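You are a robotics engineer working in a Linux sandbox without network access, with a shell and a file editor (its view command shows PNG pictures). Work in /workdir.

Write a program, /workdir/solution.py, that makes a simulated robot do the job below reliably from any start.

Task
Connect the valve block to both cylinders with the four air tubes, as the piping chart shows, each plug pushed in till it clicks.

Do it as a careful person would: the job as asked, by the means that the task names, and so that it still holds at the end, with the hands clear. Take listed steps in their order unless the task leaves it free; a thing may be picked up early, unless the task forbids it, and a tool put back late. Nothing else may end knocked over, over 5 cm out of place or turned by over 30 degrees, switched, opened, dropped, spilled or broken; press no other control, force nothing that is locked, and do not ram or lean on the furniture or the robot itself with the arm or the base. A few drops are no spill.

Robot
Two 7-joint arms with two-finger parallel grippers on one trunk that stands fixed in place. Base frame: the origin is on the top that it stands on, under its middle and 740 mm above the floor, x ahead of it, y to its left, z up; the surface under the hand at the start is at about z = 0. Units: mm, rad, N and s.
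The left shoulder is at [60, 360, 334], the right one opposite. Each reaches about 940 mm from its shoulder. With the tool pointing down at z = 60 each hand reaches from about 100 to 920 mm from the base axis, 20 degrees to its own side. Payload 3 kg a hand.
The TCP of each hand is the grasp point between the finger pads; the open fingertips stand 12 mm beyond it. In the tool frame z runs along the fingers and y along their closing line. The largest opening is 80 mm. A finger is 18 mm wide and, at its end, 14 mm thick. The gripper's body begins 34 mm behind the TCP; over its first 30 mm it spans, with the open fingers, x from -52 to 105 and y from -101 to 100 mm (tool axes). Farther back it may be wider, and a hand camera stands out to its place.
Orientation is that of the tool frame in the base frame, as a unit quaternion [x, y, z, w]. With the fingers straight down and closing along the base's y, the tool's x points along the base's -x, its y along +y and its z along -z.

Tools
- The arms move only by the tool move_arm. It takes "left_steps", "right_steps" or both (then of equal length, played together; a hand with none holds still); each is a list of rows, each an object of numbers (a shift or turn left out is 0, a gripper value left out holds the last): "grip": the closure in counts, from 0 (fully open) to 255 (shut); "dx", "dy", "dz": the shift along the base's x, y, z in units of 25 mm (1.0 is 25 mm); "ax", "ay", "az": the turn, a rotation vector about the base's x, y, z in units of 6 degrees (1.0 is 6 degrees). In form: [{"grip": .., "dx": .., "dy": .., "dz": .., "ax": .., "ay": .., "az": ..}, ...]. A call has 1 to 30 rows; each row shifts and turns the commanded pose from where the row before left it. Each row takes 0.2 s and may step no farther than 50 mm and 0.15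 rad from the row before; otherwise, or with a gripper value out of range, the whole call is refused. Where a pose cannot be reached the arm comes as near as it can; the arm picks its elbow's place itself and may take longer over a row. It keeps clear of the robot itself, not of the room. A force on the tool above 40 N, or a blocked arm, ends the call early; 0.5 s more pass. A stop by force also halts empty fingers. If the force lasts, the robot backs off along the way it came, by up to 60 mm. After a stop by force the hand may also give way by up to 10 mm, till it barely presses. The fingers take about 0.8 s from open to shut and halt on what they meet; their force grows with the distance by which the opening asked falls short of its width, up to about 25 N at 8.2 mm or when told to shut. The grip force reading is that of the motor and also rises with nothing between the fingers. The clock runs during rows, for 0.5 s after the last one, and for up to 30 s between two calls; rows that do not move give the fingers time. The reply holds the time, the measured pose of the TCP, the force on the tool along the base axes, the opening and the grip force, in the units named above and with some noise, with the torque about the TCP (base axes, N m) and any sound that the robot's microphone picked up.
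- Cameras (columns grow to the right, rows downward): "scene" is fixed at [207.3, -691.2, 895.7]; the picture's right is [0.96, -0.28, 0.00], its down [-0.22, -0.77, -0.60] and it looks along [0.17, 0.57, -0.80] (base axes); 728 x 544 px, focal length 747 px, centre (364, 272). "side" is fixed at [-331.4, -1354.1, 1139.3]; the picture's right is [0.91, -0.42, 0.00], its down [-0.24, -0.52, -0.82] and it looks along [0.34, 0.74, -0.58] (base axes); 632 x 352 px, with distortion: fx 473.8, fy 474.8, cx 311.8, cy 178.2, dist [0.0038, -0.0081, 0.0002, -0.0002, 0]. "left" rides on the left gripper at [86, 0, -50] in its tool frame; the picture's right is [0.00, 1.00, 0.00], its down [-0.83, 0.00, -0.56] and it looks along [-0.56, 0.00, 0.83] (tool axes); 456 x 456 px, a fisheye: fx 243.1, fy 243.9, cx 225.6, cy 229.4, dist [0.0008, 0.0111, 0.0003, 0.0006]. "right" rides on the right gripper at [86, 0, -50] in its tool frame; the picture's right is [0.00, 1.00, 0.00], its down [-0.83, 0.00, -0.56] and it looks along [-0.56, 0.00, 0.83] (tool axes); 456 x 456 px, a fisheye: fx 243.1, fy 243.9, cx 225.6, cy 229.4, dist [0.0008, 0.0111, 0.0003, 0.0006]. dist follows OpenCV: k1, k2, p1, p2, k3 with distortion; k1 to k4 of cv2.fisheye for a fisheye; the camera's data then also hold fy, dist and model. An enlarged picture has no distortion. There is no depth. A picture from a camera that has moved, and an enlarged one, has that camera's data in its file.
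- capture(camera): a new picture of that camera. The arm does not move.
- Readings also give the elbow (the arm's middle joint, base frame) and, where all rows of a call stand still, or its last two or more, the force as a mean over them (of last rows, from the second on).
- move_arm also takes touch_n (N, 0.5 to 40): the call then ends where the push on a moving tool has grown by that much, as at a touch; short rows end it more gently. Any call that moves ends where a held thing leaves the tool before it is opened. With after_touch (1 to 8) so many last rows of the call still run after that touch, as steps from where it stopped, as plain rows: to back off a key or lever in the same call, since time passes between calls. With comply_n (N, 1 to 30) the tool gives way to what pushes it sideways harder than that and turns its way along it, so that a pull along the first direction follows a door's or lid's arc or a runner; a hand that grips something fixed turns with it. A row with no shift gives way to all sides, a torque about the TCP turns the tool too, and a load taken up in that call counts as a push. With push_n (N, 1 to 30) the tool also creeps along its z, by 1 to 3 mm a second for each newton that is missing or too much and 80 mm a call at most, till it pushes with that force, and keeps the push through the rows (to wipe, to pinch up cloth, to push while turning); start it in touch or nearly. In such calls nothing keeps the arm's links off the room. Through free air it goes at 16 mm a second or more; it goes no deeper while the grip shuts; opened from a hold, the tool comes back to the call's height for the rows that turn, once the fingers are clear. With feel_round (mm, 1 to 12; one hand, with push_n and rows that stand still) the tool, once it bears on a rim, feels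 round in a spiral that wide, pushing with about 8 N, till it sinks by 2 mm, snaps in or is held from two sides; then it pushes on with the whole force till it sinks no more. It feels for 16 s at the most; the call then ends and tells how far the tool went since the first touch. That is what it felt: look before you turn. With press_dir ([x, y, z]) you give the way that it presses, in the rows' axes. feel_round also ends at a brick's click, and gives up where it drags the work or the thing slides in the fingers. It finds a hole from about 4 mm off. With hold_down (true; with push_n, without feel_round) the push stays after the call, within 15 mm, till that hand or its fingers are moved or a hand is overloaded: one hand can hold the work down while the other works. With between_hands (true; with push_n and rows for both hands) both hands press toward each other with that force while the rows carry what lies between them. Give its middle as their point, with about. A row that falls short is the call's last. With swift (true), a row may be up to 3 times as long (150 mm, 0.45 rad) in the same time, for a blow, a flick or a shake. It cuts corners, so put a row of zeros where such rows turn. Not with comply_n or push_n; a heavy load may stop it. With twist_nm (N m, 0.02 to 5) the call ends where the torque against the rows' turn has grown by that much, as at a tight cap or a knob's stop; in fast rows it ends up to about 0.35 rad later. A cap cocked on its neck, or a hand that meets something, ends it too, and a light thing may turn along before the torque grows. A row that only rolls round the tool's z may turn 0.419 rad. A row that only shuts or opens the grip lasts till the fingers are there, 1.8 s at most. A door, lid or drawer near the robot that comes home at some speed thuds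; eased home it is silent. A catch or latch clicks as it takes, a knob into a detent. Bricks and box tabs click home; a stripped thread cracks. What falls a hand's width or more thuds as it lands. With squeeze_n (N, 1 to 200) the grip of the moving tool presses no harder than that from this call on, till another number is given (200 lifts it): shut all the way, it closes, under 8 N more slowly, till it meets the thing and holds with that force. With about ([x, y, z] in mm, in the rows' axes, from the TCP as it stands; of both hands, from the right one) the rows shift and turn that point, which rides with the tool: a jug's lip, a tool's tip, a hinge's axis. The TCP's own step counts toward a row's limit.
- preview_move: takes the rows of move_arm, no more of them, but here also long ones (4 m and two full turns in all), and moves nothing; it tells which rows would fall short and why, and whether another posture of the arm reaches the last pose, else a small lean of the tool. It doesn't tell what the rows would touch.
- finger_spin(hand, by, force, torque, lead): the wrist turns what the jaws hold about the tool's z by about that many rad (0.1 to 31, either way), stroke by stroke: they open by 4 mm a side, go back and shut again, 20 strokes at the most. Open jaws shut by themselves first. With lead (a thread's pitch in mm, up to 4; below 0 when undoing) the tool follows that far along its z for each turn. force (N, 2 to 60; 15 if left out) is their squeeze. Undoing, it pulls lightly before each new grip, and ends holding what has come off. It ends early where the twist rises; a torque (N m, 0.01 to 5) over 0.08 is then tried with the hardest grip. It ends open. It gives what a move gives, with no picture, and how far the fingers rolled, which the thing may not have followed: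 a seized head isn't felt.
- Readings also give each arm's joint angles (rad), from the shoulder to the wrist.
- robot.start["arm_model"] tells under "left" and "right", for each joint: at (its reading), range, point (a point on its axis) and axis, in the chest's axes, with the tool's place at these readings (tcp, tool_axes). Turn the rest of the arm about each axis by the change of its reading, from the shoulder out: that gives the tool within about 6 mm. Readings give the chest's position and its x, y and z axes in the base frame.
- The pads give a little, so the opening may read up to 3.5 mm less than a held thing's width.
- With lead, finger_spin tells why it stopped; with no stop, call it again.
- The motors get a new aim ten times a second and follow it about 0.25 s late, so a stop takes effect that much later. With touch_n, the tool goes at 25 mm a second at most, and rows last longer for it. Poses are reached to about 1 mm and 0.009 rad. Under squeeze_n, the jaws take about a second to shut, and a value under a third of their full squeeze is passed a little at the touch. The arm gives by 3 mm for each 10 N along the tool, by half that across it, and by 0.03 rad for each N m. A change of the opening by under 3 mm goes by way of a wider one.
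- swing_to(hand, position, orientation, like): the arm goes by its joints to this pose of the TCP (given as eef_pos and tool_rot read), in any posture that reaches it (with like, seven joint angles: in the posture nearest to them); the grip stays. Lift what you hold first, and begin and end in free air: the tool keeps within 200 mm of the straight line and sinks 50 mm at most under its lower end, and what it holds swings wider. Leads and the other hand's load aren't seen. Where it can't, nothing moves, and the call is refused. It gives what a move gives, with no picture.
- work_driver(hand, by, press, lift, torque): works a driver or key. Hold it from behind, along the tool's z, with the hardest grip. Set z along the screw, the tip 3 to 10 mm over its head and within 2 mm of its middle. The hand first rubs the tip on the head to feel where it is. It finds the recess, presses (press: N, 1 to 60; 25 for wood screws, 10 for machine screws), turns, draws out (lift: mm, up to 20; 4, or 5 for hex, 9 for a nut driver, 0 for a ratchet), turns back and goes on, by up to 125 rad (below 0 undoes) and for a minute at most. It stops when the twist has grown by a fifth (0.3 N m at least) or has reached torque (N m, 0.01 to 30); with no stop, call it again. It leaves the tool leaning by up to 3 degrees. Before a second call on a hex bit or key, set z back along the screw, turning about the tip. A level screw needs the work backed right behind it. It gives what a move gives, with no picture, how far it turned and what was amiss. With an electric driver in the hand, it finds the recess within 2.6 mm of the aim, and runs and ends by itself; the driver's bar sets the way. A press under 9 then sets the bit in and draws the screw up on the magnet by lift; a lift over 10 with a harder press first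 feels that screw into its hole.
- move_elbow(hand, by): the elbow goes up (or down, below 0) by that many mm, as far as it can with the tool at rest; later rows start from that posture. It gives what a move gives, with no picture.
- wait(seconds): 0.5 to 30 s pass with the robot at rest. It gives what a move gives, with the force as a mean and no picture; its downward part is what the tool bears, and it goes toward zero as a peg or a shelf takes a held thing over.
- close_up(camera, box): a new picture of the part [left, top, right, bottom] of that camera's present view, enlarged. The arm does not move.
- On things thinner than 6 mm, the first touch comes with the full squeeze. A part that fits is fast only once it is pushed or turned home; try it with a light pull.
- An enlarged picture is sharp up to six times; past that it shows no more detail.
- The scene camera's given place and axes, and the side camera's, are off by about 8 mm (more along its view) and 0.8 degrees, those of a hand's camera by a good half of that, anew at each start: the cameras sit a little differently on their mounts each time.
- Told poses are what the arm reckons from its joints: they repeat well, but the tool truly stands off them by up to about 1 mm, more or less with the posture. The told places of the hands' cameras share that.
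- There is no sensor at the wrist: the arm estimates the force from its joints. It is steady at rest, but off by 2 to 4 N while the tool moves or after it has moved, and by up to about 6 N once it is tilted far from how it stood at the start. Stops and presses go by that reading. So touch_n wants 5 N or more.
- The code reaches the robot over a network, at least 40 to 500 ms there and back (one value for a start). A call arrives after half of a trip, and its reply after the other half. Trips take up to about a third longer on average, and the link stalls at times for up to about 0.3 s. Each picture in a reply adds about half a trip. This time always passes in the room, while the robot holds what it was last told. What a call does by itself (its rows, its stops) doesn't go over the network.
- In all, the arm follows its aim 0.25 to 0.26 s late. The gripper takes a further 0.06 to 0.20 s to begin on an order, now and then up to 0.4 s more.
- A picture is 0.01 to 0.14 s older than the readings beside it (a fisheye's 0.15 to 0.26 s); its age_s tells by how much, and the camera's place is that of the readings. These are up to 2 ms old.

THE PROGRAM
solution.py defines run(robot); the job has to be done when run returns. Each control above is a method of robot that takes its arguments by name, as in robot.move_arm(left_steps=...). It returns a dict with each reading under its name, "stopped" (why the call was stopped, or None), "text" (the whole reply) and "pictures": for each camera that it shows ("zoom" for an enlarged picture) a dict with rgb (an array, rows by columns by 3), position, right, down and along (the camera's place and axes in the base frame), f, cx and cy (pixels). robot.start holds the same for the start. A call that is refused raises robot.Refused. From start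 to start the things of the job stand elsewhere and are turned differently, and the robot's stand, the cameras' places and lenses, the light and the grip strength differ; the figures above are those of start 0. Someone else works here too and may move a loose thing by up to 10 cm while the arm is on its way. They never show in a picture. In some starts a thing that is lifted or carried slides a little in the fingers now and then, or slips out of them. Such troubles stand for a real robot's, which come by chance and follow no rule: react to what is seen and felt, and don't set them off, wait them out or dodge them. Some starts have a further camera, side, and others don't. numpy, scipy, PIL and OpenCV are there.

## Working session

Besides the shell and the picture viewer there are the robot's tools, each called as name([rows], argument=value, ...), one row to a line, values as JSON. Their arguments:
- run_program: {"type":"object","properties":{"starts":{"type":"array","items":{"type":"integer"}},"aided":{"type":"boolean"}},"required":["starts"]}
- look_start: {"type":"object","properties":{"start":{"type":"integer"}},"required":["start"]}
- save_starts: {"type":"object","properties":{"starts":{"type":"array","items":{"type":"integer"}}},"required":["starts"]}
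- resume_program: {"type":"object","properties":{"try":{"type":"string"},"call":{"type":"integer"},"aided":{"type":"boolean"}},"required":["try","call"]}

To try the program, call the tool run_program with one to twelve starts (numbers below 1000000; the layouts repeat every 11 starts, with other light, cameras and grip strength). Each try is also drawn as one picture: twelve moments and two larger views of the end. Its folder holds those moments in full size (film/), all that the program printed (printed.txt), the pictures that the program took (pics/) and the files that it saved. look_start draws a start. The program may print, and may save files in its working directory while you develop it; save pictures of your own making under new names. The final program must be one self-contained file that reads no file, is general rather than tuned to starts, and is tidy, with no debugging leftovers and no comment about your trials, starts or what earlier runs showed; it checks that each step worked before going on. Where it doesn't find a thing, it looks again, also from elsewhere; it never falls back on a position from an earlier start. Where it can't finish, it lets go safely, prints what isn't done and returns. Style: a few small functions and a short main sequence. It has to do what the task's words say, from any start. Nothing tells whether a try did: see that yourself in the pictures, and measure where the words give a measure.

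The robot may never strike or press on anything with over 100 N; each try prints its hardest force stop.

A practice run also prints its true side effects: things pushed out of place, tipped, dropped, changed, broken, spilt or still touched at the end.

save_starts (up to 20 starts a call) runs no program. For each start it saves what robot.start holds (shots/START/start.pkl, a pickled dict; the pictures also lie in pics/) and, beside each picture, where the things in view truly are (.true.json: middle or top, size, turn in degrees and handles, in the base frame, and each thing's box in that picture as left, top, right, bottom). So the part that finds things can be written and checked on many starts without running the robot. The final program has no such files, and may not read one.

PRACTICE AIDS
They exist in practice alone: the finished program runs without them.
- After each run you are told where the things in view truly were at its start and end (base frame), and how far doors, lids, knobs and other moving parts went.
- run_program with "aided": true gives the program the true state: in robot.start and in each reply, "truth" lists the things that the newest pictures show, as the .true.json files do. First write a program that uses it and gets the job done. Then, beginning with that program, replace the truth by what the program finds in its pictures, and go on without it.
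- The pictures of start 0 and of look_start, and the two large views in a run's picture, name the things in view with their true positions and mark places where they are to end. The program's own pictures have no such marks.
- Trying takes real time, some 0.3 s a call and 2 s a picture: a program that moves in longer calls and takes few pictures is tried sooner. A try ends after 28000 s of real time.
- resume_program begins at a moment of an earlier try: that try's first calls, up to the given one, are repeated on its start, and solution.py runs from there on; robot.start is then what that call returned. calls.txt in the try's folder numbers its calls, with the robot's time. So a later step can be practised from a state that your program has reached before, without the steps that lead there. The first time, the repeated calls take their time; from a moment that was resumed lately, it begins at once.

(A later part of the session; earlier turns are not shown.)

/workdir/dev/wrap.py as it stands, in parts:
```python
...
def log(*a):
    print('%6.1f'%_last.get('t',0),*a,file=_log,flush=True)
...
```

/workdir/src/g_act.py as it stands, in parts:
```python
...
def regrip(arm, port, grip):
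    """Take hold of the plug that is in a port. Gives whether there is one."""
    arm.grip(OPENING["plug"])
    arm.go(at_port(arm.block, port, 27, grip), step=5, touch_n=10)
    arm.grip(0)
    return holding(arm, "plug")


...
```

```bash
cd /workdir && cp -r src dev/src26 && cat v/ep_n.txt v/ep_o.txt | cut -c1-90; cut -c1-190 runs/026_start3/log.txt | sed 's/  */ /g'
```

```text
n 11 L0 ok 12 rkrrSFSFSFSF 97s cpu 4
n 12 L1 ok 14 kkrrrSFSFSFrSF 118s cpu 5
n 14 L3 ok 19 rkrvrrrSFvrSFSFvrSF 179s cpu 9
n 13 L2 FAIL 29 rrrkrSFvrvrrSFvvrvvvkvkvkvkvkv 230s cpu 17
n 15 L4 ok 14 rrkrrSFSFrSFSF 174s cpu 6
n 16 L5 ok 14 krkrSFrSFSFrSF 185s cpu 5
n 18 L7 ok 13 rkSFvvSFSFrSF 157s cpu 5
n 17 L6 ok 13 rrkrSFSFSFrSF 219s cpu 5
n 19 L8 ok 13 krkrSFSFrSFSF 157s cpu 6
n 20 L9 ok 17 rkrrrrrvSFSFrSFSF 210s cpu 7
n 21 L10 ok 14 rrrSFvvrSFSFSF 154s cpu 5
n 22 L0 ok 12 rkrrSFSFSFSF 111s cpu 5
n 23 L1 ok 13 krrrSFSFSFrSF 92s cpu 3
n 24 L2 ok 19 rrrkrSvFvrvrrSFSFSF 173s cpu 7
n 26 L4 ok 13 rrkrSFSFrSFSF 146s cpu 5
n 25 L3 ok 29 rkrvvrrrvrvkSFvrvrkrSvFrSFrSF 311s cpu 14
n 27 L5 ok 15 krkrSFrSFSbFrSF 156s cpu 5
n 28 L6 ok 13 rrkrSFSFSFrSF 169s cpu 5
n 29 L7 ok 15 rkSvbFvvSFSFrSF 122s cpu 6
n 30 L8 ok 13 krkrSFSFrSFSF 91s cpu 5
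n 32 L10 ok 12 rrkSFSFSrFSF 80s cpu 2
n 31 L9 FAIL 29 rkrrrvrvrvrSFvvvkvkvkvkvvkkvvk 171s cpu 17
o 12 L1 ok 15 krukrkrSFSFSFrSF 84s cpu 4
o 11 L0 ok 17 rkrrSFSFvrvkSrFSF 112s cpu 5
o 14 L3 ok 19 rkrvrrvSkvFSFSFvrSF 105s cpu 6
o 13 L2 ok 27 rrrkrSFvvrvrrxvrrvrrkSFSFSF 182s cpu 10
o 15 L4 ok 14 rrkrrSFSFrSFSF 77s cpu 3
o 16 L5 ok 16 krkrrSFrSFSbFrSF 102s cpu 3
o 17 L6 ok 13 rrkrSFSFSFrSF 128s cpu 4
o 18 L7 ok 13 rkSFvvSFSFrSF 107s cpu 5
o 19 L8 ok 13 krkrSFSFrSFSF 104s cpu 5
o 20 L9 ok 17 rkrrrrrSFSFrrSFSF 207s cpu 8
o 21 L10 ok 20 rrrSFvvrSFvvkvrSFkSF 185s cpu 9
o 22 L0 ok 18 rkrrSFvvrvvrSFSFSF 171s cpu 11
o 23 L1 ok 28 krrSFvrrrrrrrrrrrvrrSFSbFrSF 288s cpu 14
 27.0 block right [ 324.2 -140.8 45.2 -0. ]
 50.1 block left [ 324.2 -140.3 45.7 0.1]
 50.1 #1 l blu (35,-216,-98) (81,152,84) | bla (303,-288,-86) (264,80,94) | bla (211,-229,-79) (208,142,90) | blu (279,-426,-77) (114,-103,133)
 67.8 RELAY 2 c3.4 plug 0 [209, 154, 16, 90, 20] -> (160,196,81) (105,-171,-98)
 113.6 #2 r blu (36,-214,-98) (82,151,83) | bla (303,-288,-85) (264,80,93) | blu (109,-94,130) (277,-413,-71) | bla (102,-166,-101) (161,198,81)
 113.6 SLIDE 1 c1.3 rake 1 [275, 73, 16, 180, -38] -> (304,-290,-76) (186,81,109)
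 145.2 #3 r blu (36,-215,-98) (83,151,83) | bla (301,-267,-73) (174,79,114) | blu (277,-414,-72) (109,-94,129) | bla (102,-166,-99) (161,197,81)
 145.2 unreachable right 22 [204. 22. 16. 118. 20.] [122. 131. 20. 92. 20.] right hand would fall short: row 23 (row 23: the arm would meet the robot's body; short by 12.0 mm and 
 145.2 RELAY 1 c4.5 tube 8 [204, 22, 13, 118, 0] -> (120,196,91) (130,-175,-88)
 192.3 #4 r blu (36,-214,-98) (82,151,83) | bla (117,197,96) (101,-167,-101) | blu (109,-94,129) (277,-413,-72) | bla (161,196,82) (137,-170,-89)
 209.3 SLIDE 2 c4.5 shove -2 [83, -82, 16, -2, -38] -> (203,-98,117) (277,-418,-82)
 218.2 lower short 5.0 [ 83. -82. 16.3 -2. -38. ]
 218.2 slide short [-107.8 3.4 5.3 -0.2 -13.1] [ 1.6 -1.4 -0.7] stopped in row 4 (left hand): the force on the tool changed by as much as was asked; the commanded pose now lies
 218.2 FAILED [ 81.3 -82.4 21.3 -2.2 -38.1] 0.0
 222.8 #5 l blu (82,152,84) (35,-216,-98) | blu (110,-94,129) (277,-414,-71) | bla (100,-169,-100) (117,197,95) | bla (137,-170,-89) (160,198,82)
 222.8 SLIDE 1 c4.5 shove -4 [74, -70, 16, -2, -38] -> (213,-98,114) (279,-418,-86)
 244.4 slide short [-4.2 1. 2.8 -0.9 -0.5] [ 0.1 -1. 1.5] stopped in row 25 (left hand): the force on the tool changed by as much as was asked; the commanded pose now lies on the r
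 248.8 #6 l blu (82,152,84) (35,-215,-98) | blu (286,-446,-56) - | bla (176,-169,-127) (128,187,114) | bla (182,-144,-78) (169,189,104)
 265.5 unreachable right 22 [191. 121. 16. 105. 20.] [ 85. 115. 20. 94. 20.] right hand would fall short: row 27, 28, 29 (row 27: joint 1, 2 at its end (1 is at the shoulder); shor
 265.5 RELAY 3 c2.7 tube 12 [195, 106, 13, 106, 0] -> (80,196,90) (80,-176,-90)
 308.0 #7 r blu (35,-215,-97) (83,151,81) | blu (286,-445,-60) (189,-97,90) | bla (177,-177,-78) (124,184,99) | bla (56,-181,-98) (99,184,83)
 308.0 RELAY 2 c2.7 tube 12 [135, 89, 13, 93, 0] -> (140,196,84) (105,-174,-95)
 349.8 #8 r blu (83,152,81) (36,-215,-98) | blu (286,-446,-60) (189,-96,90) | bla (57,-182,-99) (95,184,75) | bla (122,-171,-91) (143,195,84)
 349.8 RELAY 1 c2.3 plug 0 [190, -85, 13, 91, 0] -> (200,196,89) (195,-175,-90)
 395.7 #9 r blu (83,152,81) (36,-214,-98) | bla (95,183,75) (56,-181,-99) | bla (122,-172,-91) (143,191,84) | blu (202,-172,-87) (201,198,87)
 409.3 RELAY 3 c2.1 plug 0 [203, -184, 16, -88, 20] -> (160,-196,-85) (130,174,94)
 450.1 #10 l blu (83,152,82) (36,-216,-98) | bla (99,184,83) (56,-182,-97) | bla (142,195,83) (122,-171,-91) | blu (160,-197,-85) (121,173,95)
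 450.1 START 2 c4.3 plug 0 [123, -183, 13, -91, 0] SI -> (195,-49,67)
 490.8 inhand (array([ 8.6, 0.5, -6.5]), 94, 46)
 496.3 press SI False [-20.9 -0.1 49.8] [-14.6 4.7 1. ]
 500.5 regrip STOPPER IN True 14.5
 502.1 press SI False [-19.3 -0.3 52.1] [-11.3 4.7 3.7]
 505.9 regrip STOPPER IN True 14.5
 507.5 press SI False [-20.3 0. 50.6] [-11.9 2.6 1.3]
 530.8 FAILED [ 121.1 -186.5 16.6 -89. 0.2] 22.1
 540.5 #11 l blu (83,152,81) (35,-216,-98) | bla (120,-172,-95) (191,184,72) | bla (55,-181,-96) (94,185,77) | blu (168,176,87) (162,-196,-90)
 540.5 RELAY 1 c2.6 plug 0 [120, -184, 16, -96, 20] -> (100,-196,-94) (129,174,85)
 593.7 #12 l blu (82,153,81) (35,-216,-98) | bla (55,-182,-97) (94,184,75) | blu (162,-196,-90) (168,176,88) | bla (100,-197,-97) (126,169,90)
 593.7 RELAY 2 c1.9 plug 0 [163, -208, 16, -90, 20] -> (160,-196,-85) (130,174,94)
 643.0 #13 l blu (36,-215,-98) (82,153,82) | bla (56,-181,-97) (94,186,75) | bla (100,-210,-99) (133,156,90) | blu (120,168,104) (162,-199,-89)
 643.0 RELAY 3 c2.0 tube 2 [163, -186, 16, -90, 20] -> (140,-196,-88) (130,175,91)
 693.5 #14 l blu (35,-216,-98) (82,152,82) | bla (98,184,82) (56,-182,-97) | bla (99,-211,-98) (134,156,89) | blu (144,-194,-90) (120,177,96)
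 693.5 RELAY 2 c3.3 tube 4 [104, -181, 16, -98, 20] -> (200,-196,-89) (195,175,90)
 741.7 #15 l blu (35,-216,-98) (82,152,82) | bla (56,-182,-97) (94,185,75) | blu (147,-190,-96) (145,181,96) | bla (200,-194,-89) (182,174,93)
 741.7 RELAY 2 c1.4 plug 0 [146, -202, 16, -96, 20] -> (100,-196,-94) (129,174,85)
 791.3 #16 l blu (82,153,82) (35,-215,-98) | bla (55,-181,-96) (99,183,84) | bla (200,-194,-89) (183,175,93) | blu (99,-197,-93) (121,173,87)
 791.3 START 2 c0.2 plug 0 [200, -206, 13, -90, 0] SI -> (195,-49,67)
 828.1 inhand (array([ 8. , 0.2, -6.5]), 90, 46)
 833.6 press SI False [-19.1 0.1 50.9] [-12.6 4.4 2.4]
 837.2 regrip STOPPER IN True 14.9
 839.0 press SI False [-20. -0.4 51.4] [-12. 5.3 3.9]
 843.1 regrip STOPPER IN True 14.9
 844.7 press SI True [-17.9 -0.1 51.8] [-9.1 3.6 2.5]
 854.2 #17 l blu (35,-216,-98) (82,152,83) | bla (98,183,82) (56,-182,-97) | blu (121,173,88) (99,-198,-93) | bla (162,-68,76) SI
 854.2 SLIDE 3 c1.3 shove 1 [152, -77, 16, -2, -38] -> (205,-70,70)
 874.6 #18 l blu (83,153,82) (35,-216,-98) | bla (99,184,81) (56,-182,-97) | blu (99,-198,-94) (122,174,88) | bla (217,-67,60) SI
 888.3 FINISH 3 c0.1 plug 0 [223, -57, 16, 60, 20] 1B ->
 899.3 aim [2.2 5.6 0. 2.5 0. ]
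 911.4 inhand (array([ 8.1, 0.1, -10. ]), 93, 45)
 916.9 press 1B True [-16.6 0.5 53.9] [-11.9 2.8 1.2]
 927.1 #19 r blu (36,-215,-98) (83,152,82) | bla (57,-182,-99) (100,183,84) | blu (99,-197,-94) (122,173,88) | bla SI 1B
 940.9 START 2 c0.3 plug 0 [99, -209, 16, -95, 20] SO -> (195,22,66)
 973.2 inhand (array([ 8.8, -0.1, -9.1]), 96, 45)
 978.8 press SO False [-18.7 -0.1 53. ] [-10.5 0.8 -2.5]
 982.4 regrip STOPPER OUT True 14.9
 984.2 press SO True [-20.3 -1.9 55. ] [-12.2 2.2 1.8]
 993.9 #20 l blu (35,-216,-98) (82,152,82) | bla (55,-182,-97) (94,184,76) | bla SI 1B | blu (168,5,75) SO
1009.6 FINISH 3 c0.1 plug 0 [172, 17, 16, 75, 20] 1A ->
1030.9 inhand (array([12.2, 0.5, -9.4]), 90, 45)
1036.4 press 1A True [-17.6 0.4 53.6] [-17.4 2. 3. ]
1048.5 #21 r blu (36,-215,-98) (83,152,81) | bla (57,-181,-99) (95,184,75) | bla SI 1B | blu 1A SO
1062.8 SLIDE 0 c4.2 shove 14 [51, -105, 16, -2, -38] -> (112,-219,-86) (82,152,97)
1074.7 slide short [-80.2 2.4 -0.2 -0.1 -7.3] [ 2.3 -0.8 0.9] stopped in row 14 (left hand): the force on the tool changed by as much as was asked; the commanded pose now lies on 
1079.5 #22 l blu (88,147,99) (86,-216,-106) | bla (102,184,95) (116,-184,-96) | bla 1B SI | blu 1A SO
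1079.5 SLIDE 0 c5.0 shove 11 [105, -131, 16, -2, -38] -> (88,148,106) (134,-218,-98)
1103.6 #23 l blu (106,128,118) (159,-220,-99) | bla (112,170,117) (186,-193,-122) | bla 1B SI | blu SO 1A
1121.0 SLIDE 1 c1.5 shove 5 [123, 135, 16, 2, -38] -> (167,174,109) (180,-194,-103)
1136.1 #24 r blu (106,127,117) (157,-224,-96) | bla (189,175,90) (184,-191,-136) | bla 1B SI | blu SO 1A
1136.1 RELAY 0 c6.2 plug 0 [101, 138, 16, 117, 20] -> (160,196,77) (80,-167,-102)
1192.9 #25 r bla (194,176,85) (182,-193,-128) | bla 1B SI | blu SO 1A | blu (160,198,79) (88,-163,-102)
1192.9 SLIDE 0 c1.4 shove 3 [186, 153, 16, 2, -38] -> (237,179,79) (176,-196,-96)
1216.4 #26 r bla (248,177,83) (184,-192,-121) | bla SI 1B | blu 1A SO | blu (89,-165,-101) (160,198,79)
1216.4 SLIDE 0 c1.4 rake 5 [253, 138, 16, 180, -38] -> (197,178,91) (178,-192,-88)
1246.9 #27 r bla (183,177,88) (174,-169,-99) | bla SI 1B | blu SO 1A | blu (89,-165,-102) (160,198,80)
1246.9 SLIDE 0 c1.4 shove 1 [176, 171, 16, 2, -38] -> (227,180,81) (174,-174,-107)
1264.2 lower short 4.0 [175.8 171.2 16.3 2. -38. ]
1264.2 slide short [-50.7 -1.1 4.3 -0. -13.2] [0.3 2.2 0. ] stopped in row 4 (right hand): the force on the tool changed by as much as was asked; the commanded pose now lies on the
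1264.2 FAILED [175.1 171.8 20.3 2. -38.2] 0.0
1268.8 #28 r bla (184,179,90) (173,-169,-98) | bla 1B SI | blu SO 1A | blu (160,198,80) (89,-164,-102)
1268.8 SLIDE 0 c1.6 shove 8 [177, 119, 16, 2, -38] -> (214,181,85) (174,-173,-104)
1291.2 #29 r bla (231,180,92) (177,-176,-111) | bla 1B SI | blu 1A SO | blu (88,-165,-101) (160,198,79)
1291.2 CAP
1291.2 END plugged 4 real 2413 cpu 218
```

```bash
cd /workdir && cat > lg.sh <<'E'
#!/bin/bash
# lg.sh RUN start... : compact log (no survey lines)
R=$1; shift
for s in "$@"; do echo "== $s"; grep -v " #[0-9]" runs/${R}_start$s/log.txt | grep -v "inhand\| block \|regrip.*True" | sed 's/  */ /g; s/\[ /[/g; s/, /,/g; s/^ *\([0-9]*\)\.[0-9]/\1/; s/stopped in row//; s/the force on the tool changed.*/touch/; s/hand would fall short://' | cut -c1-${W:-140}; done
E
chmod +x lg.sh; ./lg.sh 026 0 1 9
```

```text
== 0
81 RELAY 1 c4.0 tube 2 [168,237,16,104,20] -> (100,196,94) (129,-174,-85)
98 take failed op 13.9 z 22.5
98 FAILED [168.9 237.4 22.5 104.6 20.3] 13.9
109 RELAY 1 c4.0 tube 4 [169,221,16,111,20] -> (100,196,94) (129,-174,-85)
188 SLIDE 1 c1.8 rake 8 [283,-1,16,-180,-38] -> (222,61,73) (205,-304,-93)
217 unreachable left 22 [194. -207. 16. -91. 20.] [152. -99. 20. -85. 20.] left  row 26 (row 26: the arm would meet the robot's body; short 
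217 RELAY 1 c2.3 tube 16 [195,-174,13,-88,0] -> (160,-196,-85) (130,174,94)
270 SLIDE 1 c2.4 rake 14 [271,-157,16,-180,-38] -> (206,-265,-108) (309,97,76)
293 lower short 4.2 [270.8 -157.5 16.3 -180. -38. ]
293 slide short [81.2 -0.2 4.5 0.1 -13.2] [-2.8 -1.3 2.4]  4 (left hand): touch
293 FAILED [270.1 -157.7 20.5 -179.8 -38.2] 0.0
302 SLIDE 1 c3.6 rake 14 [271,-158,16,-180,-38] -> (309,96,75) (207,-266,-107)
323 lower short 4.3 [270.6 -158.2 16.3 -180. -38. ]
323 slide short [81.3 -0.1 4.6 0.1 -13.3] [-3. -0.1 2.9]  2 (left hand): touch
323 FAILED [270.2 -158.3 20.6 -179.8 -38.3] 0.0
332 SLIDE 1 c4.8 rake 14 [270,-159,16,-180,-38] -> (309,96,74) (206,-267,-106)
355 lower short 4.3 [270.4 -158.8 16.3 -180. -38. ]
355 slide short [80.5 -0.3 4.6 -0.1 -12.9] [-4.9 -0.5 2.9]  3 (left hand): touch
355 FAILED [269.4 -159.2 20.6 -180. -37.9] 0.0
364 SLIDE 1 c6.0 rake 14 [271,-159,16,-180,-38] -> (309,96,76) (206,-266,-106)
387 lower short 2.5 [270.9 -158.7 16.3 -180. -38. ]
401 RELAY 3 c2.4 tube 6 [158,-147,13,-83,0] -> (60,-196,-93) (80,175,86)
457 RELAY 1 c2.2 tube 6 [186,-224,16,-89,20] -> (200,-196,-89) (195,175,90)
513 START 3 c0.2 plug 0 [202,-208,13,-87,0] SI -> (181,52,70)
562 press SI False [-18.5 -0.9 49.7] [-13. -1. -0.6]
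567 regrip STOPPER IN False 0.0
571 regrip STOPPER IN False 0.0
575 FAILED [275.8 -235.3 50.7 -0.1 0.2] 22.1
599 RELAY 3 c2.2 tube 4 [166,51,16,104,20] -> (120,196,101) (195,-168,-78)
659 START 3 c0.0 plug 0 [214,-172,16,-70,20] SI -> (182,51,71)
701 press SI True [-19.5 -0.3 53.1] [-14.5 0.6 -0.3]
731 FINISH 3 c0.0 plug 0 [172,60,16,75,20] 1B ->
741 move_arm heard None stop row 4 (right hand): the arm was blocked (arm near the robot's body); the commanded pose i [173.2 63.1 30.1] {'t
764 press 1B False [-17.4 -0. 52.1] [-11.1 3.1 -6.3]
771 press 1B True [-20.1 0.4 54.9] [-19.6 -1.1 5.8]
797 START 2 c1.8 plug 0 [62,-212,16,-98,20] SO -> (168,123,75)
841 press SO False [-22. -0.6 54.8] [-22.1 3.2 2.8]
848 press SO False [-16.9 -0. 54.3] [-10. 1.1 3.6]
855 press SO True [-18.2 -0.2 53.3] [-15.6 -1.4 1.6]
883 FINISH 3 c0.0 plug 0 [169,127,16,81,20] 1A ->
914 press 1A False [-19. -0.1 53.2] [-13. 2.6 -2.1]
921 press 1A True [-16.7 0.1 55. ] [-10.6 -0.4 4.1]
931 RELAY 0 c1.9 tube 2 [76,172,16,94,20] -> (80,196,90) (80,-176,-90)
1005 START 0 c0.3 plug 0 [123,-187,16,-86,20] 2B -> (137,183,84)
1047 press 2B False [-17.5 -0.2 54.3] [-11.5 -0.7 1. ]
1054 press 2B True [-19.1 -0.3 54.4] [-16.3 1.7 0.4]
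1082 FINISH 3 c0.0 plug 0 [144,199,16,84,20] CI ->
1113 press CI False [-18.4 -0.2 52.9] [-11.8 0.2 0. ]
1120 press CI True [-17.1 0.1 54.6] [-8.9 -2. 1.4]
1130 START 2 c0.0 plug 0 [79,208,16,93,20] CO -> (87,-183,-98)
1183 press CO True [-17.8 0.2 53. ] [-13.3 -1.2 -0.4]
1214 FINISH 3 c0.0 plug 0 [92,-187,16,-100,20] 2A ->
1249 press 2A True [-17.6 -0.2 53.6] [-11.7 1. 0.5]
1262 END plugged 8 real 2193 cpu 143
== 1
65 RELAY 1 c3.5 tube 4 [220,-159,13,-93,0] -> (80,-196,-90) (80,176,90)
123 SLIDE 1 c2.1 rake 3 [277,-104,16,-180,-38] -> (246,246,82) (196,-128,-90)
160 unreachable left 22 [172. -226. 16. -88. 20.] [137. -99. 20. -88. 20.] left  row 26 (row 26: the arm would meet the robot's body; short 
160 unreachable left 22 [172. -209. 16. -87. 20.] [136. -85. 20. -78. 20.] left  row 26 (row 26: the arm would meet the robot's body; short 
160 unreachable left 22 [172. -226. 16. -88. 20.] [124. -100. 20. -81. 20.] left  row 28,29,30 (row 28: joint 1,2 at its end (1 is at the sh
160 unreachable left 22 [171. -193. 16. -86. 20.] [150. -67. 20. -85. 20.] left  row 27 (row 27: the arm would meet the robot's body; short 
160 RELAY 2 c3.2 tube 16 [171,-193,13,-86,0] -> (160,-196,-77) (80,167,102)
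223 unreachable left 22 [190. -63. 16. -101. 20.] [122. -131. 20. -92. 20.] left  row 28 (row 28: the arm would meet the robot's body; short
223 RELAY 0 c2.6 tube 8 [190,-63,13,-101,0] -> (120,-196,-91) (130,175,88)
277 START 0 c2.4 plug 0 [160,-206,16,-85,20] SI -> (196,51,67)
330 press SI True [-19.2 -0.2 53.8] [-14.6 2.8 1. ]
360 FINISH 3 c0.0 plug 0 [212,45,16,64,20] 1B ->
389 press 1B True [-17.1 -0.2 53. ] [-11.1 1.2 0.1]
416 SLIDE 1 c4.9 shove 11 [70,-106,16,-2,-38] -> (162,-198,-81) (78,179,100)
456 RELAY 2 c4.8 tube 6 [153,122,13,106,0] -> (60,196,96) (104,-173,-83)
523 START 3 c2.4 plug 0 [131,-181,16,-81,20] SO -> (169,124,75)
567 press SO True [-19.6 -0.4 54. ] [-11.9 0.4 0.8]
599 FINISH 3 c0.0 plug 0 [174,120,16,74,20] 1A ->
631 press 1A True [-17. -0.1 52. ] [-12.1 -1.4 -3.5]
642 SLIDE 1 c1.7 shove 8 [103,93,16,2,-38] -> (163,158,92) (178,-209,-90)
664 slide short [-10.4 -1.1 -0.7 0.2 -0.9] [-0.5 0.2 -1.3]  18 (right hand): touch
669 START 1 c5.5 plug 0 [181,169,16,94,20] CI -> (87,-110,-98)
688 aim [-1.1 1.9 0. 4.2 0. ]
722 press CI True [-17.3 -0.1 52.8] [-15.5 -5.6 -1.8]
752 BEND 3 c1.6 plug 0 [99,-116,13,-99,0] -> (87,-110,-98)
789 BEND 3 c2.8 plug 0 [89,-118,13,-106,0] -> (88,-111,-98)
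834 BEND 3 c3.5 plug 0 [90,-120,13,-106,0] -> (88,-111,-98)
877 BEND 3 c4.5 plug 0 [90,-118,13,-106,0] -> (88,-111,-98)
919 BEND 3 c5.6 plug 0 [89,-118,13,-106,0] -> (88,-111,-98)
964 BEND 3 c6.6 plug 0 [89,-117,13,-105,0] -> (88,-111,-98)
1008 BEND 3 c7.7 plug 0 [90,-119,13,-106,0] -> (88,-111,-98)
1051 BEND 3 c8.7 plug 0 [89,-120,13,-106,0] -> (88,-111,-98)
1095 SLIDE 3 c3.4 shove 11 [107,-18,16,-2,-38] -> (142,-112,-98)
1120 FINISH 3 c3.6 plug 0 [125,-121,16,-93,20] 2B ->
1162 press 2B True [-16.5 -0.2 53.2] [-11.1 2.9 -0.2]
1189 RELAY 0 c1.7 tube 4 [122,201,16,81,20] -> (100,196,86) (79,-175,-93)
1240 START 3 c0.0 plug 0 [102,207,16,87,20] CO -> (87,-182,-98)
1294 press CO True [-17. -0.2 52.2] [-13.1 -2. -5.6]
1325 FINISH 3 c0.0 plug 0 [95,-195,16,-99,20] 2A ->
1360 press 2A True [-18. -0.1 54.1] [-12.6 0. -0.2]
1374 END plugged 8 real 2326 cpu 153
== 9
50 SLIDE 1 c1.5 rake 3 [236,-102,16,-180,-38] -> (173,239,74) (197,-123,-67)
82 RELAY 1 c1.4 plug 0 [174,-136,16,-94,20] -> (100,-196,-86) (79,175,93)
150 RELAY 2 c2.8 plug 0 [218,77,16,93,20] -> (100,196,94) (129,-174,-85)
189 RELAY 0 c2.5 plug 0 [236,253,13,95,0] -> (200,196,89) (195,-175,-90)
257 RELAY 3 c2.3 plug 0 [192,-183,16,-90,20] -> (160,-196,-85) (130,174,94)
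298 RELAY 2 c3.7 tube 8 [125,-108,13,-95,0] -> (200,-196,-75) (105,163,104)
346 SLIDE 3 c1.9 shove 11 [166,-109,16,-2,-38] -> (209,-195,-76) (91,160,120)
367 SLIDE 3 c1.6 rake 8 [227,-143,16,-180,-38] -> (211,-204,-74) (99,138,114)
395 SLIDE 3 c1.9 shove 5 [164,-168,16,-2,-38] -> (131,153,82) (216,-209,-76)
416 RELAY 3 c2.5 tube 4 [223,-177,16,-70,20] -> (200,-196,-75) (105,163,104)
463 START 3 c0.3 plug 0 [201,-201,16,-74,20] SI -> (195,51,66)
506 press SI True [-20.7 -0.6 54.3] [-17.2 3.8 2.2]
532 FINISH 3 c0.0 plug 0 [205,50,16,65,20] 1B ->
541 move_arm heard None stop row 7 (right hand): the force on the tool passed its limit at 40 N (the readings are from [204.3 51.2 15.1] {'t
555 press 1B True [-16.4 -1.1 52.3] [-15.9 -2.8 1.6]
581 START 1 c0.0 plug 0 [102,-208,16,-87,20] SO -> (184,125,70)
618 press SO True [-20.1 -0.2 54.1] [-14.9 0.9 -0.6]
645 FINISH 3 c0.5 plug 0 [167,119,16,73,20] 1A ->
671 press 1A True [-18.2 -1.2 52.9] [-16.8 -3.8 -1. ]
696 unreachable left 22 [61. -139. 13. -109. 0.] [80. -131. 17. -90. 0.] left  row 25,26 (row 25: the arm would meet the robot's body; short
696 unreachable left 22 [67. -124. 13. -114. 0.] [80. -115. 17. -90. 0.] left  row 25,26 (row 25: the arm would meet the robot's body; short
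696 unreachable left 22 [56. -155. 16. -105. 20.] [80. -147. 20. -90. 20.] left  row 5 (row 5: the arm would meet the robot's body; short by
696 unreachable left 3 [56. -155. 16. -105. 20.] [56. -155. 16. -105. 20.] left  row 9 (row 9: the arm would meet the robot's body; short by
696 unreachable left 22 [61. -139. 16. -109. 20.] [100. -134. 20. -108. 20.] left  row 5,6,7,25 (row 5: the arm would meet the robot's body;
696 unreachable left 3 [61. -139. 16. -109. 20.] [61. -139. 16. -109. 20.] left  row 9,10,11 (row 9: the arm would meet the robot's body; sh
696 RELAY 0 c3.5 tube 8 [61,-139,13,-109,0] -> (60,-196,-111) (194,150,68)
740 RELAY 3 c1.3 plug 0 [62,-209,16,-106,20] -> (80,-196,-90) (80,176,90)
791 START 3 c2.3 plug 0 [82,-207,16,-91,20] 2B -> (87,167,98)
835 press 2B True [-18.8 -0.7 53.8] [-16.2 3.5 2.7]
863 FINISH 3 c0.1 plug 0 [100,186,16,97,20] CI ->
892 press CI False [-17.2 -0.9 53.4] [-10. -6.5 4.5]
895 move_arm heard snap stop None [302.1 156.9 54.4] {}
897 press CI False [-22.2 -0.4 53.4] [-23.4 -10. 4.2]
903 press CI False [-17.2 -0.4 53.6] [-11.8 -14.2 5.8]
906 move_arm heard pop stop None [280.4 160.4 54.3] {}
916 FAILED [98.2 187.9 18.6 95.1 20.1] 22.4
947 press SI False [-24.3 -0.7 53.3] [-21.7 3.9 -0.8]
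962 press SO False [-23.1 -0.4 53.3] [-22.7 1.4 0.9]
977 press 2B False [-22.5 -0.4 53.4] [-23.2 0.7 2.5]
991 press 1B False [-26.5 -0.6 53.9] [0.1 0. 0.7]
1015 press 1A False [-24.9 -1. 53.8] [1.9 -1.8 3.1]
1023 FINISH 3 c1.3 plug 0 [99,187,16,96,20] CI ->
1062 press CI True [-17.3 -1.1 53.5] [-11.1 -4.4 4.2]
1070 START 0 c5.8 plug 0 [155,190,16,95,20] CO -> (87,-181,-98)
1114 press CO True [-18.4 -1.2 53.3] [-15. -6.3 1.2]
1142 FINISH 3 c0.0 plug 0 [81,-191,16,-102,20] 2A ->
1170 press 2A True [-18.4 -0.6 53.4] [-18.6 3. 7.1]
1184 END plugged 8 real 2239 cpu 150
```

```bash
cd /workdir; ls; wc -l src/*.py dev/*.py; cat build.sh; ps aux | grep -c episode; cat v/ep_o.txt | tail -30
```

```text
__pycache__
build.sh
dev
ep.sh
lg.sh
mont.py
pics
runs
shots
solution.py
src
start0
v
    39 src/a_head.py
   131 src/b_cam.py
   190 src/c_map.py
   115 src/d_arm.py
   173 src/e_grip.py
   232 src/f_plan.py
   287 src/g_act.py
    81 dev/base.py
    32 dev/cam.py
    21 dev/dbg.py
    21 dev/e1.py
    24 dev/e10.py
    51 dev/e11.py
    34 dev/e12.py
    77 dev/e13.py
    25 dev/e14.py
    22 dev/e15.py
    34 dev/e16.py
    33 dev/e17.py
    36 dev/e18.py
    38 dev/e2.py
    38 dev/e3.py
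    40 dev/e4.py
    11 dev/e5.py
    15 dev/e6.py
    22 dev/e7.py
    30 dev/e8.py
    25 dev/e9.py
   109 dev/episode.py
     8 dev/fk.py
    76 dev/sim.py
    16 dev/t_cal.py
    25 dev/t_col.py
    29 dev/t_fit.py
    17 dev/t_fling.py
    28 dev/t_ik.py
    13 dev/t_map.py
    27 dev/t_plan.py
    21 dev/t_reach.py
    22 dev/t_scan.py
    44 dev/t_sim1.py
    12 dev/t_sim2.py
    14 dev/t_stack.py
    21 dev/vo.py
    79 dev/wrap.py
  2438 total
#!/bin/bash
# build.sh [final|dev|lite|exp FILE] [MAXN]
cd /workdir
cat src/*.py > solution.py
if [ "$1" = exp ]; then cat dev/dbg.py $2 >> solution.py
elif [ "$1" != final ]; then echo "INHAND=$([ "$1" = lite ] && echo False || echo True); MAXN=${2:-26}" >> solution.py; cat dev/dbg.py dev/wrap.py >> solution.py; fi
python -m py_compile solution.py
4
o 12 L1 ok 15 krukrkrSFSFSFrSF 84s cpu 4
o 11 L0 ok 17 rkrrSFSFvrvkSrFSF 112s cpu 5
o 14 L3 ok 19 rkrvrrvSkvFSFSFvrSF 105s cpu 6
o 13 L2 ok 27 rrrkrSFvvrvrrxvrrvrrkSFSFSF 182s cpu 10
o 15 L4 ok 14 rrkrrSFSFrSFSF 77s cpu 3
o 16 L5 ok 16 krkrrSFrSFSbFrSF 102s cpu 3
o 17 L6 ok 13 rrkrSFSFSFrSF 128s cpu 4
o 18 L7 ok 13 rkSFvvSFSFrSF 107s cpu 5
o 19 L8 ok 13 krkrSFSFrSFSF 104s cpu 5
o 20 L9 ok 17 rkrrrrrSFSFrrSFSF 207s cpu 8
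o 21 L10 ok 20 rrrSFvvrSFvvkvrSFkSF 185s cpu 9
o 22 L0 ok 18 rkrrSFvvrvvrSFSFSF 171s cpu 11
o 23 L1 ok 28 krrSFvrrrrrrrrrrrvrrSFSbFrSF 288s cpu 14
o 24 L2 ok 19 rrrkrSFxxvrrrSFSFSF 162s cpu 9
```

```bash
cd /workdir; cat src/g_act.py
```

```text
# ---------------------------------------------------------------- looking

SURVEY = ([25, 75, 225, 275], [127, 75, 327, 275], [226, 75, 426, 275])
AIM = [128, 72, 328, 272]


def stand_back(arm):
    here = arm.pose()
    arm.go(*[raised(p, max(p[2], here[2])) for p in way_to(here)[::-1]])
    arm.to_lookout()


def locate_block(arm):
    """Find the ports, and with them how this arm's camera sits. Gives whether that worked."""
    for aside in (0, -60, 60):
        arm.go(LOOK + [0, aside, 0, 0, 0])
        views = [arm.view()]
        block = find_block(views[0])
        if block:
            x, y = min(block.middle[0] - 75, 300), block.middle[1] / 2
            for place in ([x - 20, y, 190, 0, 0], [x, y + 70, 130, -35, 0],
                          [x, y, 110, 0, PITCH], [x, y - 70, 130, 35, 0]):
                arm.go(np.array(place))
                views.append(arm.view())
            stand_back(arm)
            fit = calibrate([view.picture for view in views], block)
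            if fit:
                arm.block, arm.mount = fit
                return True
    return False


def stacked(table, pile, foreseen):
    """The pile in the order that was foreseen, put right where one colour is seen to cover the other."""
    def place_before(pair):
        return np.argmin([cdist(pair[1].points, tube.points).min(1).mean() + 1e3 * (colour != pair[0])
                          for colour, tube in foreseen] or [0])

    pile = sorted(pile, key=place_before)
    for lower, upper in 2 * list(itertools.permutations(pile, 2)):
        a, b = (table.eye.onto(tube.points, table.z) for _, tube in (lower, upper))
        shared = a[cdist(a, np.linspace(b[:-1], b[1:], 4).reshape(-1, 3)).min(1) < 2.5]
        if lower[0] != upper[0] and len(shared) and pile.index(lower) > pile.index(upper):
            if table.at(upper[0], shared).mean() > 0.75:
                pile.remove(upper)
                pile.insert(pile.index(lower) + 1, upper)
    return tuple(pile)


def survey(arm, plugged, foreseen, aside=0):
    """A map of the table and the pile of tubes on it, seen from the lookout or from beside it."""
    if aside:
        arm.go(LOOK + [0, aside, 0, 0, 0])
    views = [arm.view(box) for box in SURVEY]
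    table = Map(views, arm.block, 6, (-60, -500), (arm.block.middle[0] + 30, 380))
    pile = [(colour, tube) for colour in ("blue", "black") for tube in
            find_tubes(table, arm.block, colour, [port for port in sorted(plugged) if COLOUR[port] == colour])]
    return table, stacked(table, pile, foreseen)


def aim(arm, move):
    """Look again from over a grip. Gives the grip put right, or None if the tube isn't there."""
    grip, ahead = move.grip, heading(move.grip[3])
    spot = grip[:3] * [1, 1, 0] + (7 if move.kind == "plug" else 4) * UP
    near = Map([arm.view(AIM)], arm.block, spot[2], spot[:2] - 75, spot[:2] + 75)
    if move.kind == "plug":
        for end in near.plugs(move.colour, near.open):
            shift, turn = end.rear + ON_PLUG * heading(end.yaw) - spot, wrap(end.yaw - grip[3])
            if end.score > 0.35 and np.linalg.norm(shift) < 14 and abs(turn) < 25:
                return grip + [*shift, turn, 0]
        return None
    aside, turn = (a.reshape(-1, 1) for a in np.meshgrid(np.arange(-9, 9.1, 0.5), np.arange(-20, 21, 4)))
    shifts = aside * np.cross(UP, ahead)
    lines = spot + shifts[:, None] + np.arange(-10, 11, 2)[:, None] * heading(grip[3] + turn)
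    near.layers["soft"] = blur(near.layers[move.colour], 2)
    fit = near.at("soft", lines).mean(1) - 0.005 * abs(aside[:, 0])
    return grip + [*shifts[fit.argmax()], 0, 0] if fit.max() > 0.4 else None


# ---------------------------------------------------------------- handling tubes

WIDTHS = {"plug": (12, 17.5), "tube": (2.5, 8)}


def holding(arm, kind):
    return WIDTHS[kind][0] < arm.read("opening") < WIDTHS[kind][1]


def lower(arm, goal):
    """Bring the fingers down to a pose, feeling for what is in the way. Gives how far (mm) they stay over it."""
    if arm.pose()[2] > goal[2] + 30:
        arm.go(raised(goal, goal[2] + 25), step=25)
    for step in (5, 2):
        stopped = arm.go(goal, step=step, touch_n=8)
        if arm.pose()[2] < goal[2] + 2:
            break
        if "blocked" in str(stopped):
            arm.attempt("move_elbow", by=-60)
    return arm.pose()[2] - goal[2]


def take(arm, move):
    """Grip a tube. Gives the pose at which the fingers have it, or None."""
    if arm.go(*way_to(move.grip)):
        return None
    across = -arm.side * move.grip[1]
    if not 30 < across < 90:
        arm.take_posture(way_to(move.grip)[-1], REACHING_ACROSS if across > 30 else FOLDED_BACK)
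    arm.grip(OPENING[move.kind])
    grip = aim(arm, move)
    if grip is not None and lower(arm, grip) < 2.5:
        arm.grip(0)
        if holding(arm, move.kind):
            return arm.pose()
        arm.grip(OPENING[move.kind])
    return None


def carry(arm, kind, way):
    """Take what the fingers hold along a way. Gives whether it came to the end of it."""
    if arm.go(*way[:-1], step=18) or not holding(arm, kind):
        return False
    return lower(arm, way[-1]) < 15 and holding(arm, kind)


def put_back(arm, kind, way):
    """Go back along a way, as far as the fingers have come, and let go where it began."""
    if holding(arm, kind):
        here = np.linalg.norm(np.array(way)[1:, :3] - arm.pose()[:3], axis=1).argmin() + 1
        carry(arm, kind, way[here:0:-1] + [way[0] + [0, 0, 3, 0, 0]])
    arm.grip(OPENING[kind])


def slide(arm, move):
    """Rake or shove a tube over the table with the shut fingers. Gives whether they got down to it."""
    if arm.go(*way_to(move.grip)):
        return False
    arm.grip(0)
    down = lower(arm, move.grip) < 4
    if down:
        arm.go(move.goal, step=5, touch_n=12)
    return down


def press(arm, port, grip):
    """Push the held plug toward its seat. Gives whether it clicked."""
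    arm.heard("snap")
    arm.go(at_port(arm.block, port, 13, grip), step=2, touch_n=24)
    return arm.heard("snap")


def regrip(arm, port, grip):
    """Take hold of the plug that is in a port. Gives whether there is one."""
    arm.grip(OPENING["plug"])
    arm.go(at_port(arm.block, port, 27, grip), step=5, touch_n=10)
    arm.grip(0)
    return holding(arm, "plug")


def push_home(arm, port, grip):
    """Push the held plug into its port, feeling for the hole if it meets the rim. Gives whether it clicked."""
    arm.go(at_port(arm.block, port, 48, grip), step=5)
    if press(arm, port, grip):
        return True
    if arm.block.local(arm.pose()[:3])[0] < -27:
        arm.run([row()] * 3, push_n=22, feel_round=6, press_dir=arm.block.inward.tolist())
        if arm.heard("snap"):
            return True
    in_hole = arm.block.local(arm.pose()[:3])[0] > -27
    return in_hole and any(regrip(arm, port, grip) and press(arm, port, grip) for _ in range(2))


def leave_port(arm, port, grip):
    arm.grip(OPENING["plug"] + 2)
    arm.go(at_port(arm.block, port, 33, grip), step=5)


def perform(arm, move):
    """Make a move. Gives whether it went as meant."""
    if move.kind not in OPENING:
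        return slide(arm, move)
    grip = take(arm, move)
    if grip is None:
        return False
    done = carry(arm, move.kind, move.way)
    if done and move.port:
        done = push_home(arm, move.port, grip)
        if done:
            leave_port(arm, move.port, grip)
            return True
        arm.go(move.way[-1], step=5)
    if done:
        arm.grip(OPENING[move.kind] + 2)
    else:
        put_back(arm, move.kind, [grip] + move.way)
    return done


def still_home(arm, port):
    """Feel for the plug in a port and press it in again. Gives whether it is there."""
    pitch = PITCH * (arm.side * arm.block.port(port)[1] > -315)
    grip = on_table(0 * UP, 0, pitch)
    seat = at_port(arm.block, port, 27, grip)
    arm.go(raised(seat, 130))
    arm.grip(OPENING["plug"])
    there = lower(arm, seat) < 2.5 and regrip(arm, port, grip)
    if there:
        press(arm, port, grip)
        leave_port(arm, port, grip)
    arm.go(raised(arm.pose(), 130))
    return there


# ---------------------------------------------------------------- the job

class Job:
    def __init__(self, robot):
        self.arms = {side: Arm(robot, side) for side in (1, -1)}
        self.arm = None         # the one at work; the other is parked
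        self.plugged = set()
        self.foreseen = ()      # the pile as the last move should have left it
        self.setbacks = []      # (pose, cost) of holds that were out of reach or have been tried

    def use(self, side):
        if self.arm is not self.arms[side]:
            self.rest()
            self.arm = self.arms[side]
            self.arm.to_lookout()
        return self.arm

    def rest(self):
        if self.arm:
            self.arm.park()
        self.arm = None

    def get_ready(self):
        for arm in self.arms.values():
            arm.park()
        return all(locate_block(self.use(side)) for side in (-1, 1))

    def choose(self, aside):
        """Look, and give the best move whose whole way an arm can go, with that arm at hand, or None."""
        table, pile = survey(self.arm, self.plugged, self.foreseen, aside)
        for _ in range(10 * (len(pile) == len(CHART))):
            planner = Planner(table, self.arm.block, self.setbacks)
            step = planner.search(pile)
            if not step:
                break
            move = planner.move(pile, step)
            arm, approach = self.use(arm_for(move.grip).item()), way_to(move.grip) + [move.grip]
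            if arm.can_reach(*approach, *move.way):
                self.foreseen = step.pile
                return move
            self.setbacks += [(move.grip, 0.7), (move.goal, 2)] if arm.can_reach(*approach) else [(move.grip, NEVER)]
        return None

    def check_ports(self):
        """After the sound of a plug coming out, find out which ones are still in."""
        while any([arm.heard("pop") for arm in self.arms.values()]):
            for port in sorted(self.plugged, key=PORTS.get):
                if not still_home(self.use(1 if self.arm.block.port(port)[1] < 0 else -1), port):
                    self.plugged.remove(port)
            stand_back(self.arm)

    def connect(self):
        """Look, make the best move, and so on till all the ports are filled."""
        for _ in range(50):
            move = next(filter(None, map(self.choose, (0, 70, -70))), None)
            if not move:
                return
            done = perform(self.arm, move)
            self.setbacks.append((move.grip, 0.7 if done else 1.2))
            if done and move.port:
                self.plugged.add(move.port)
            stand_back(self.arm)
            self.check_ports()
            if len(self.plugged) == len(PORTS):
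                return


def run(robot):
    job = Job(robot)
    if job.get_ready():
        job.connect()
    job.rest()
    missing = [port for port in PORTS if port not in job.plugged]
    print("Not done: no plug in " + ", ".join(missing) if missing else "All four tubes are connected.")
```

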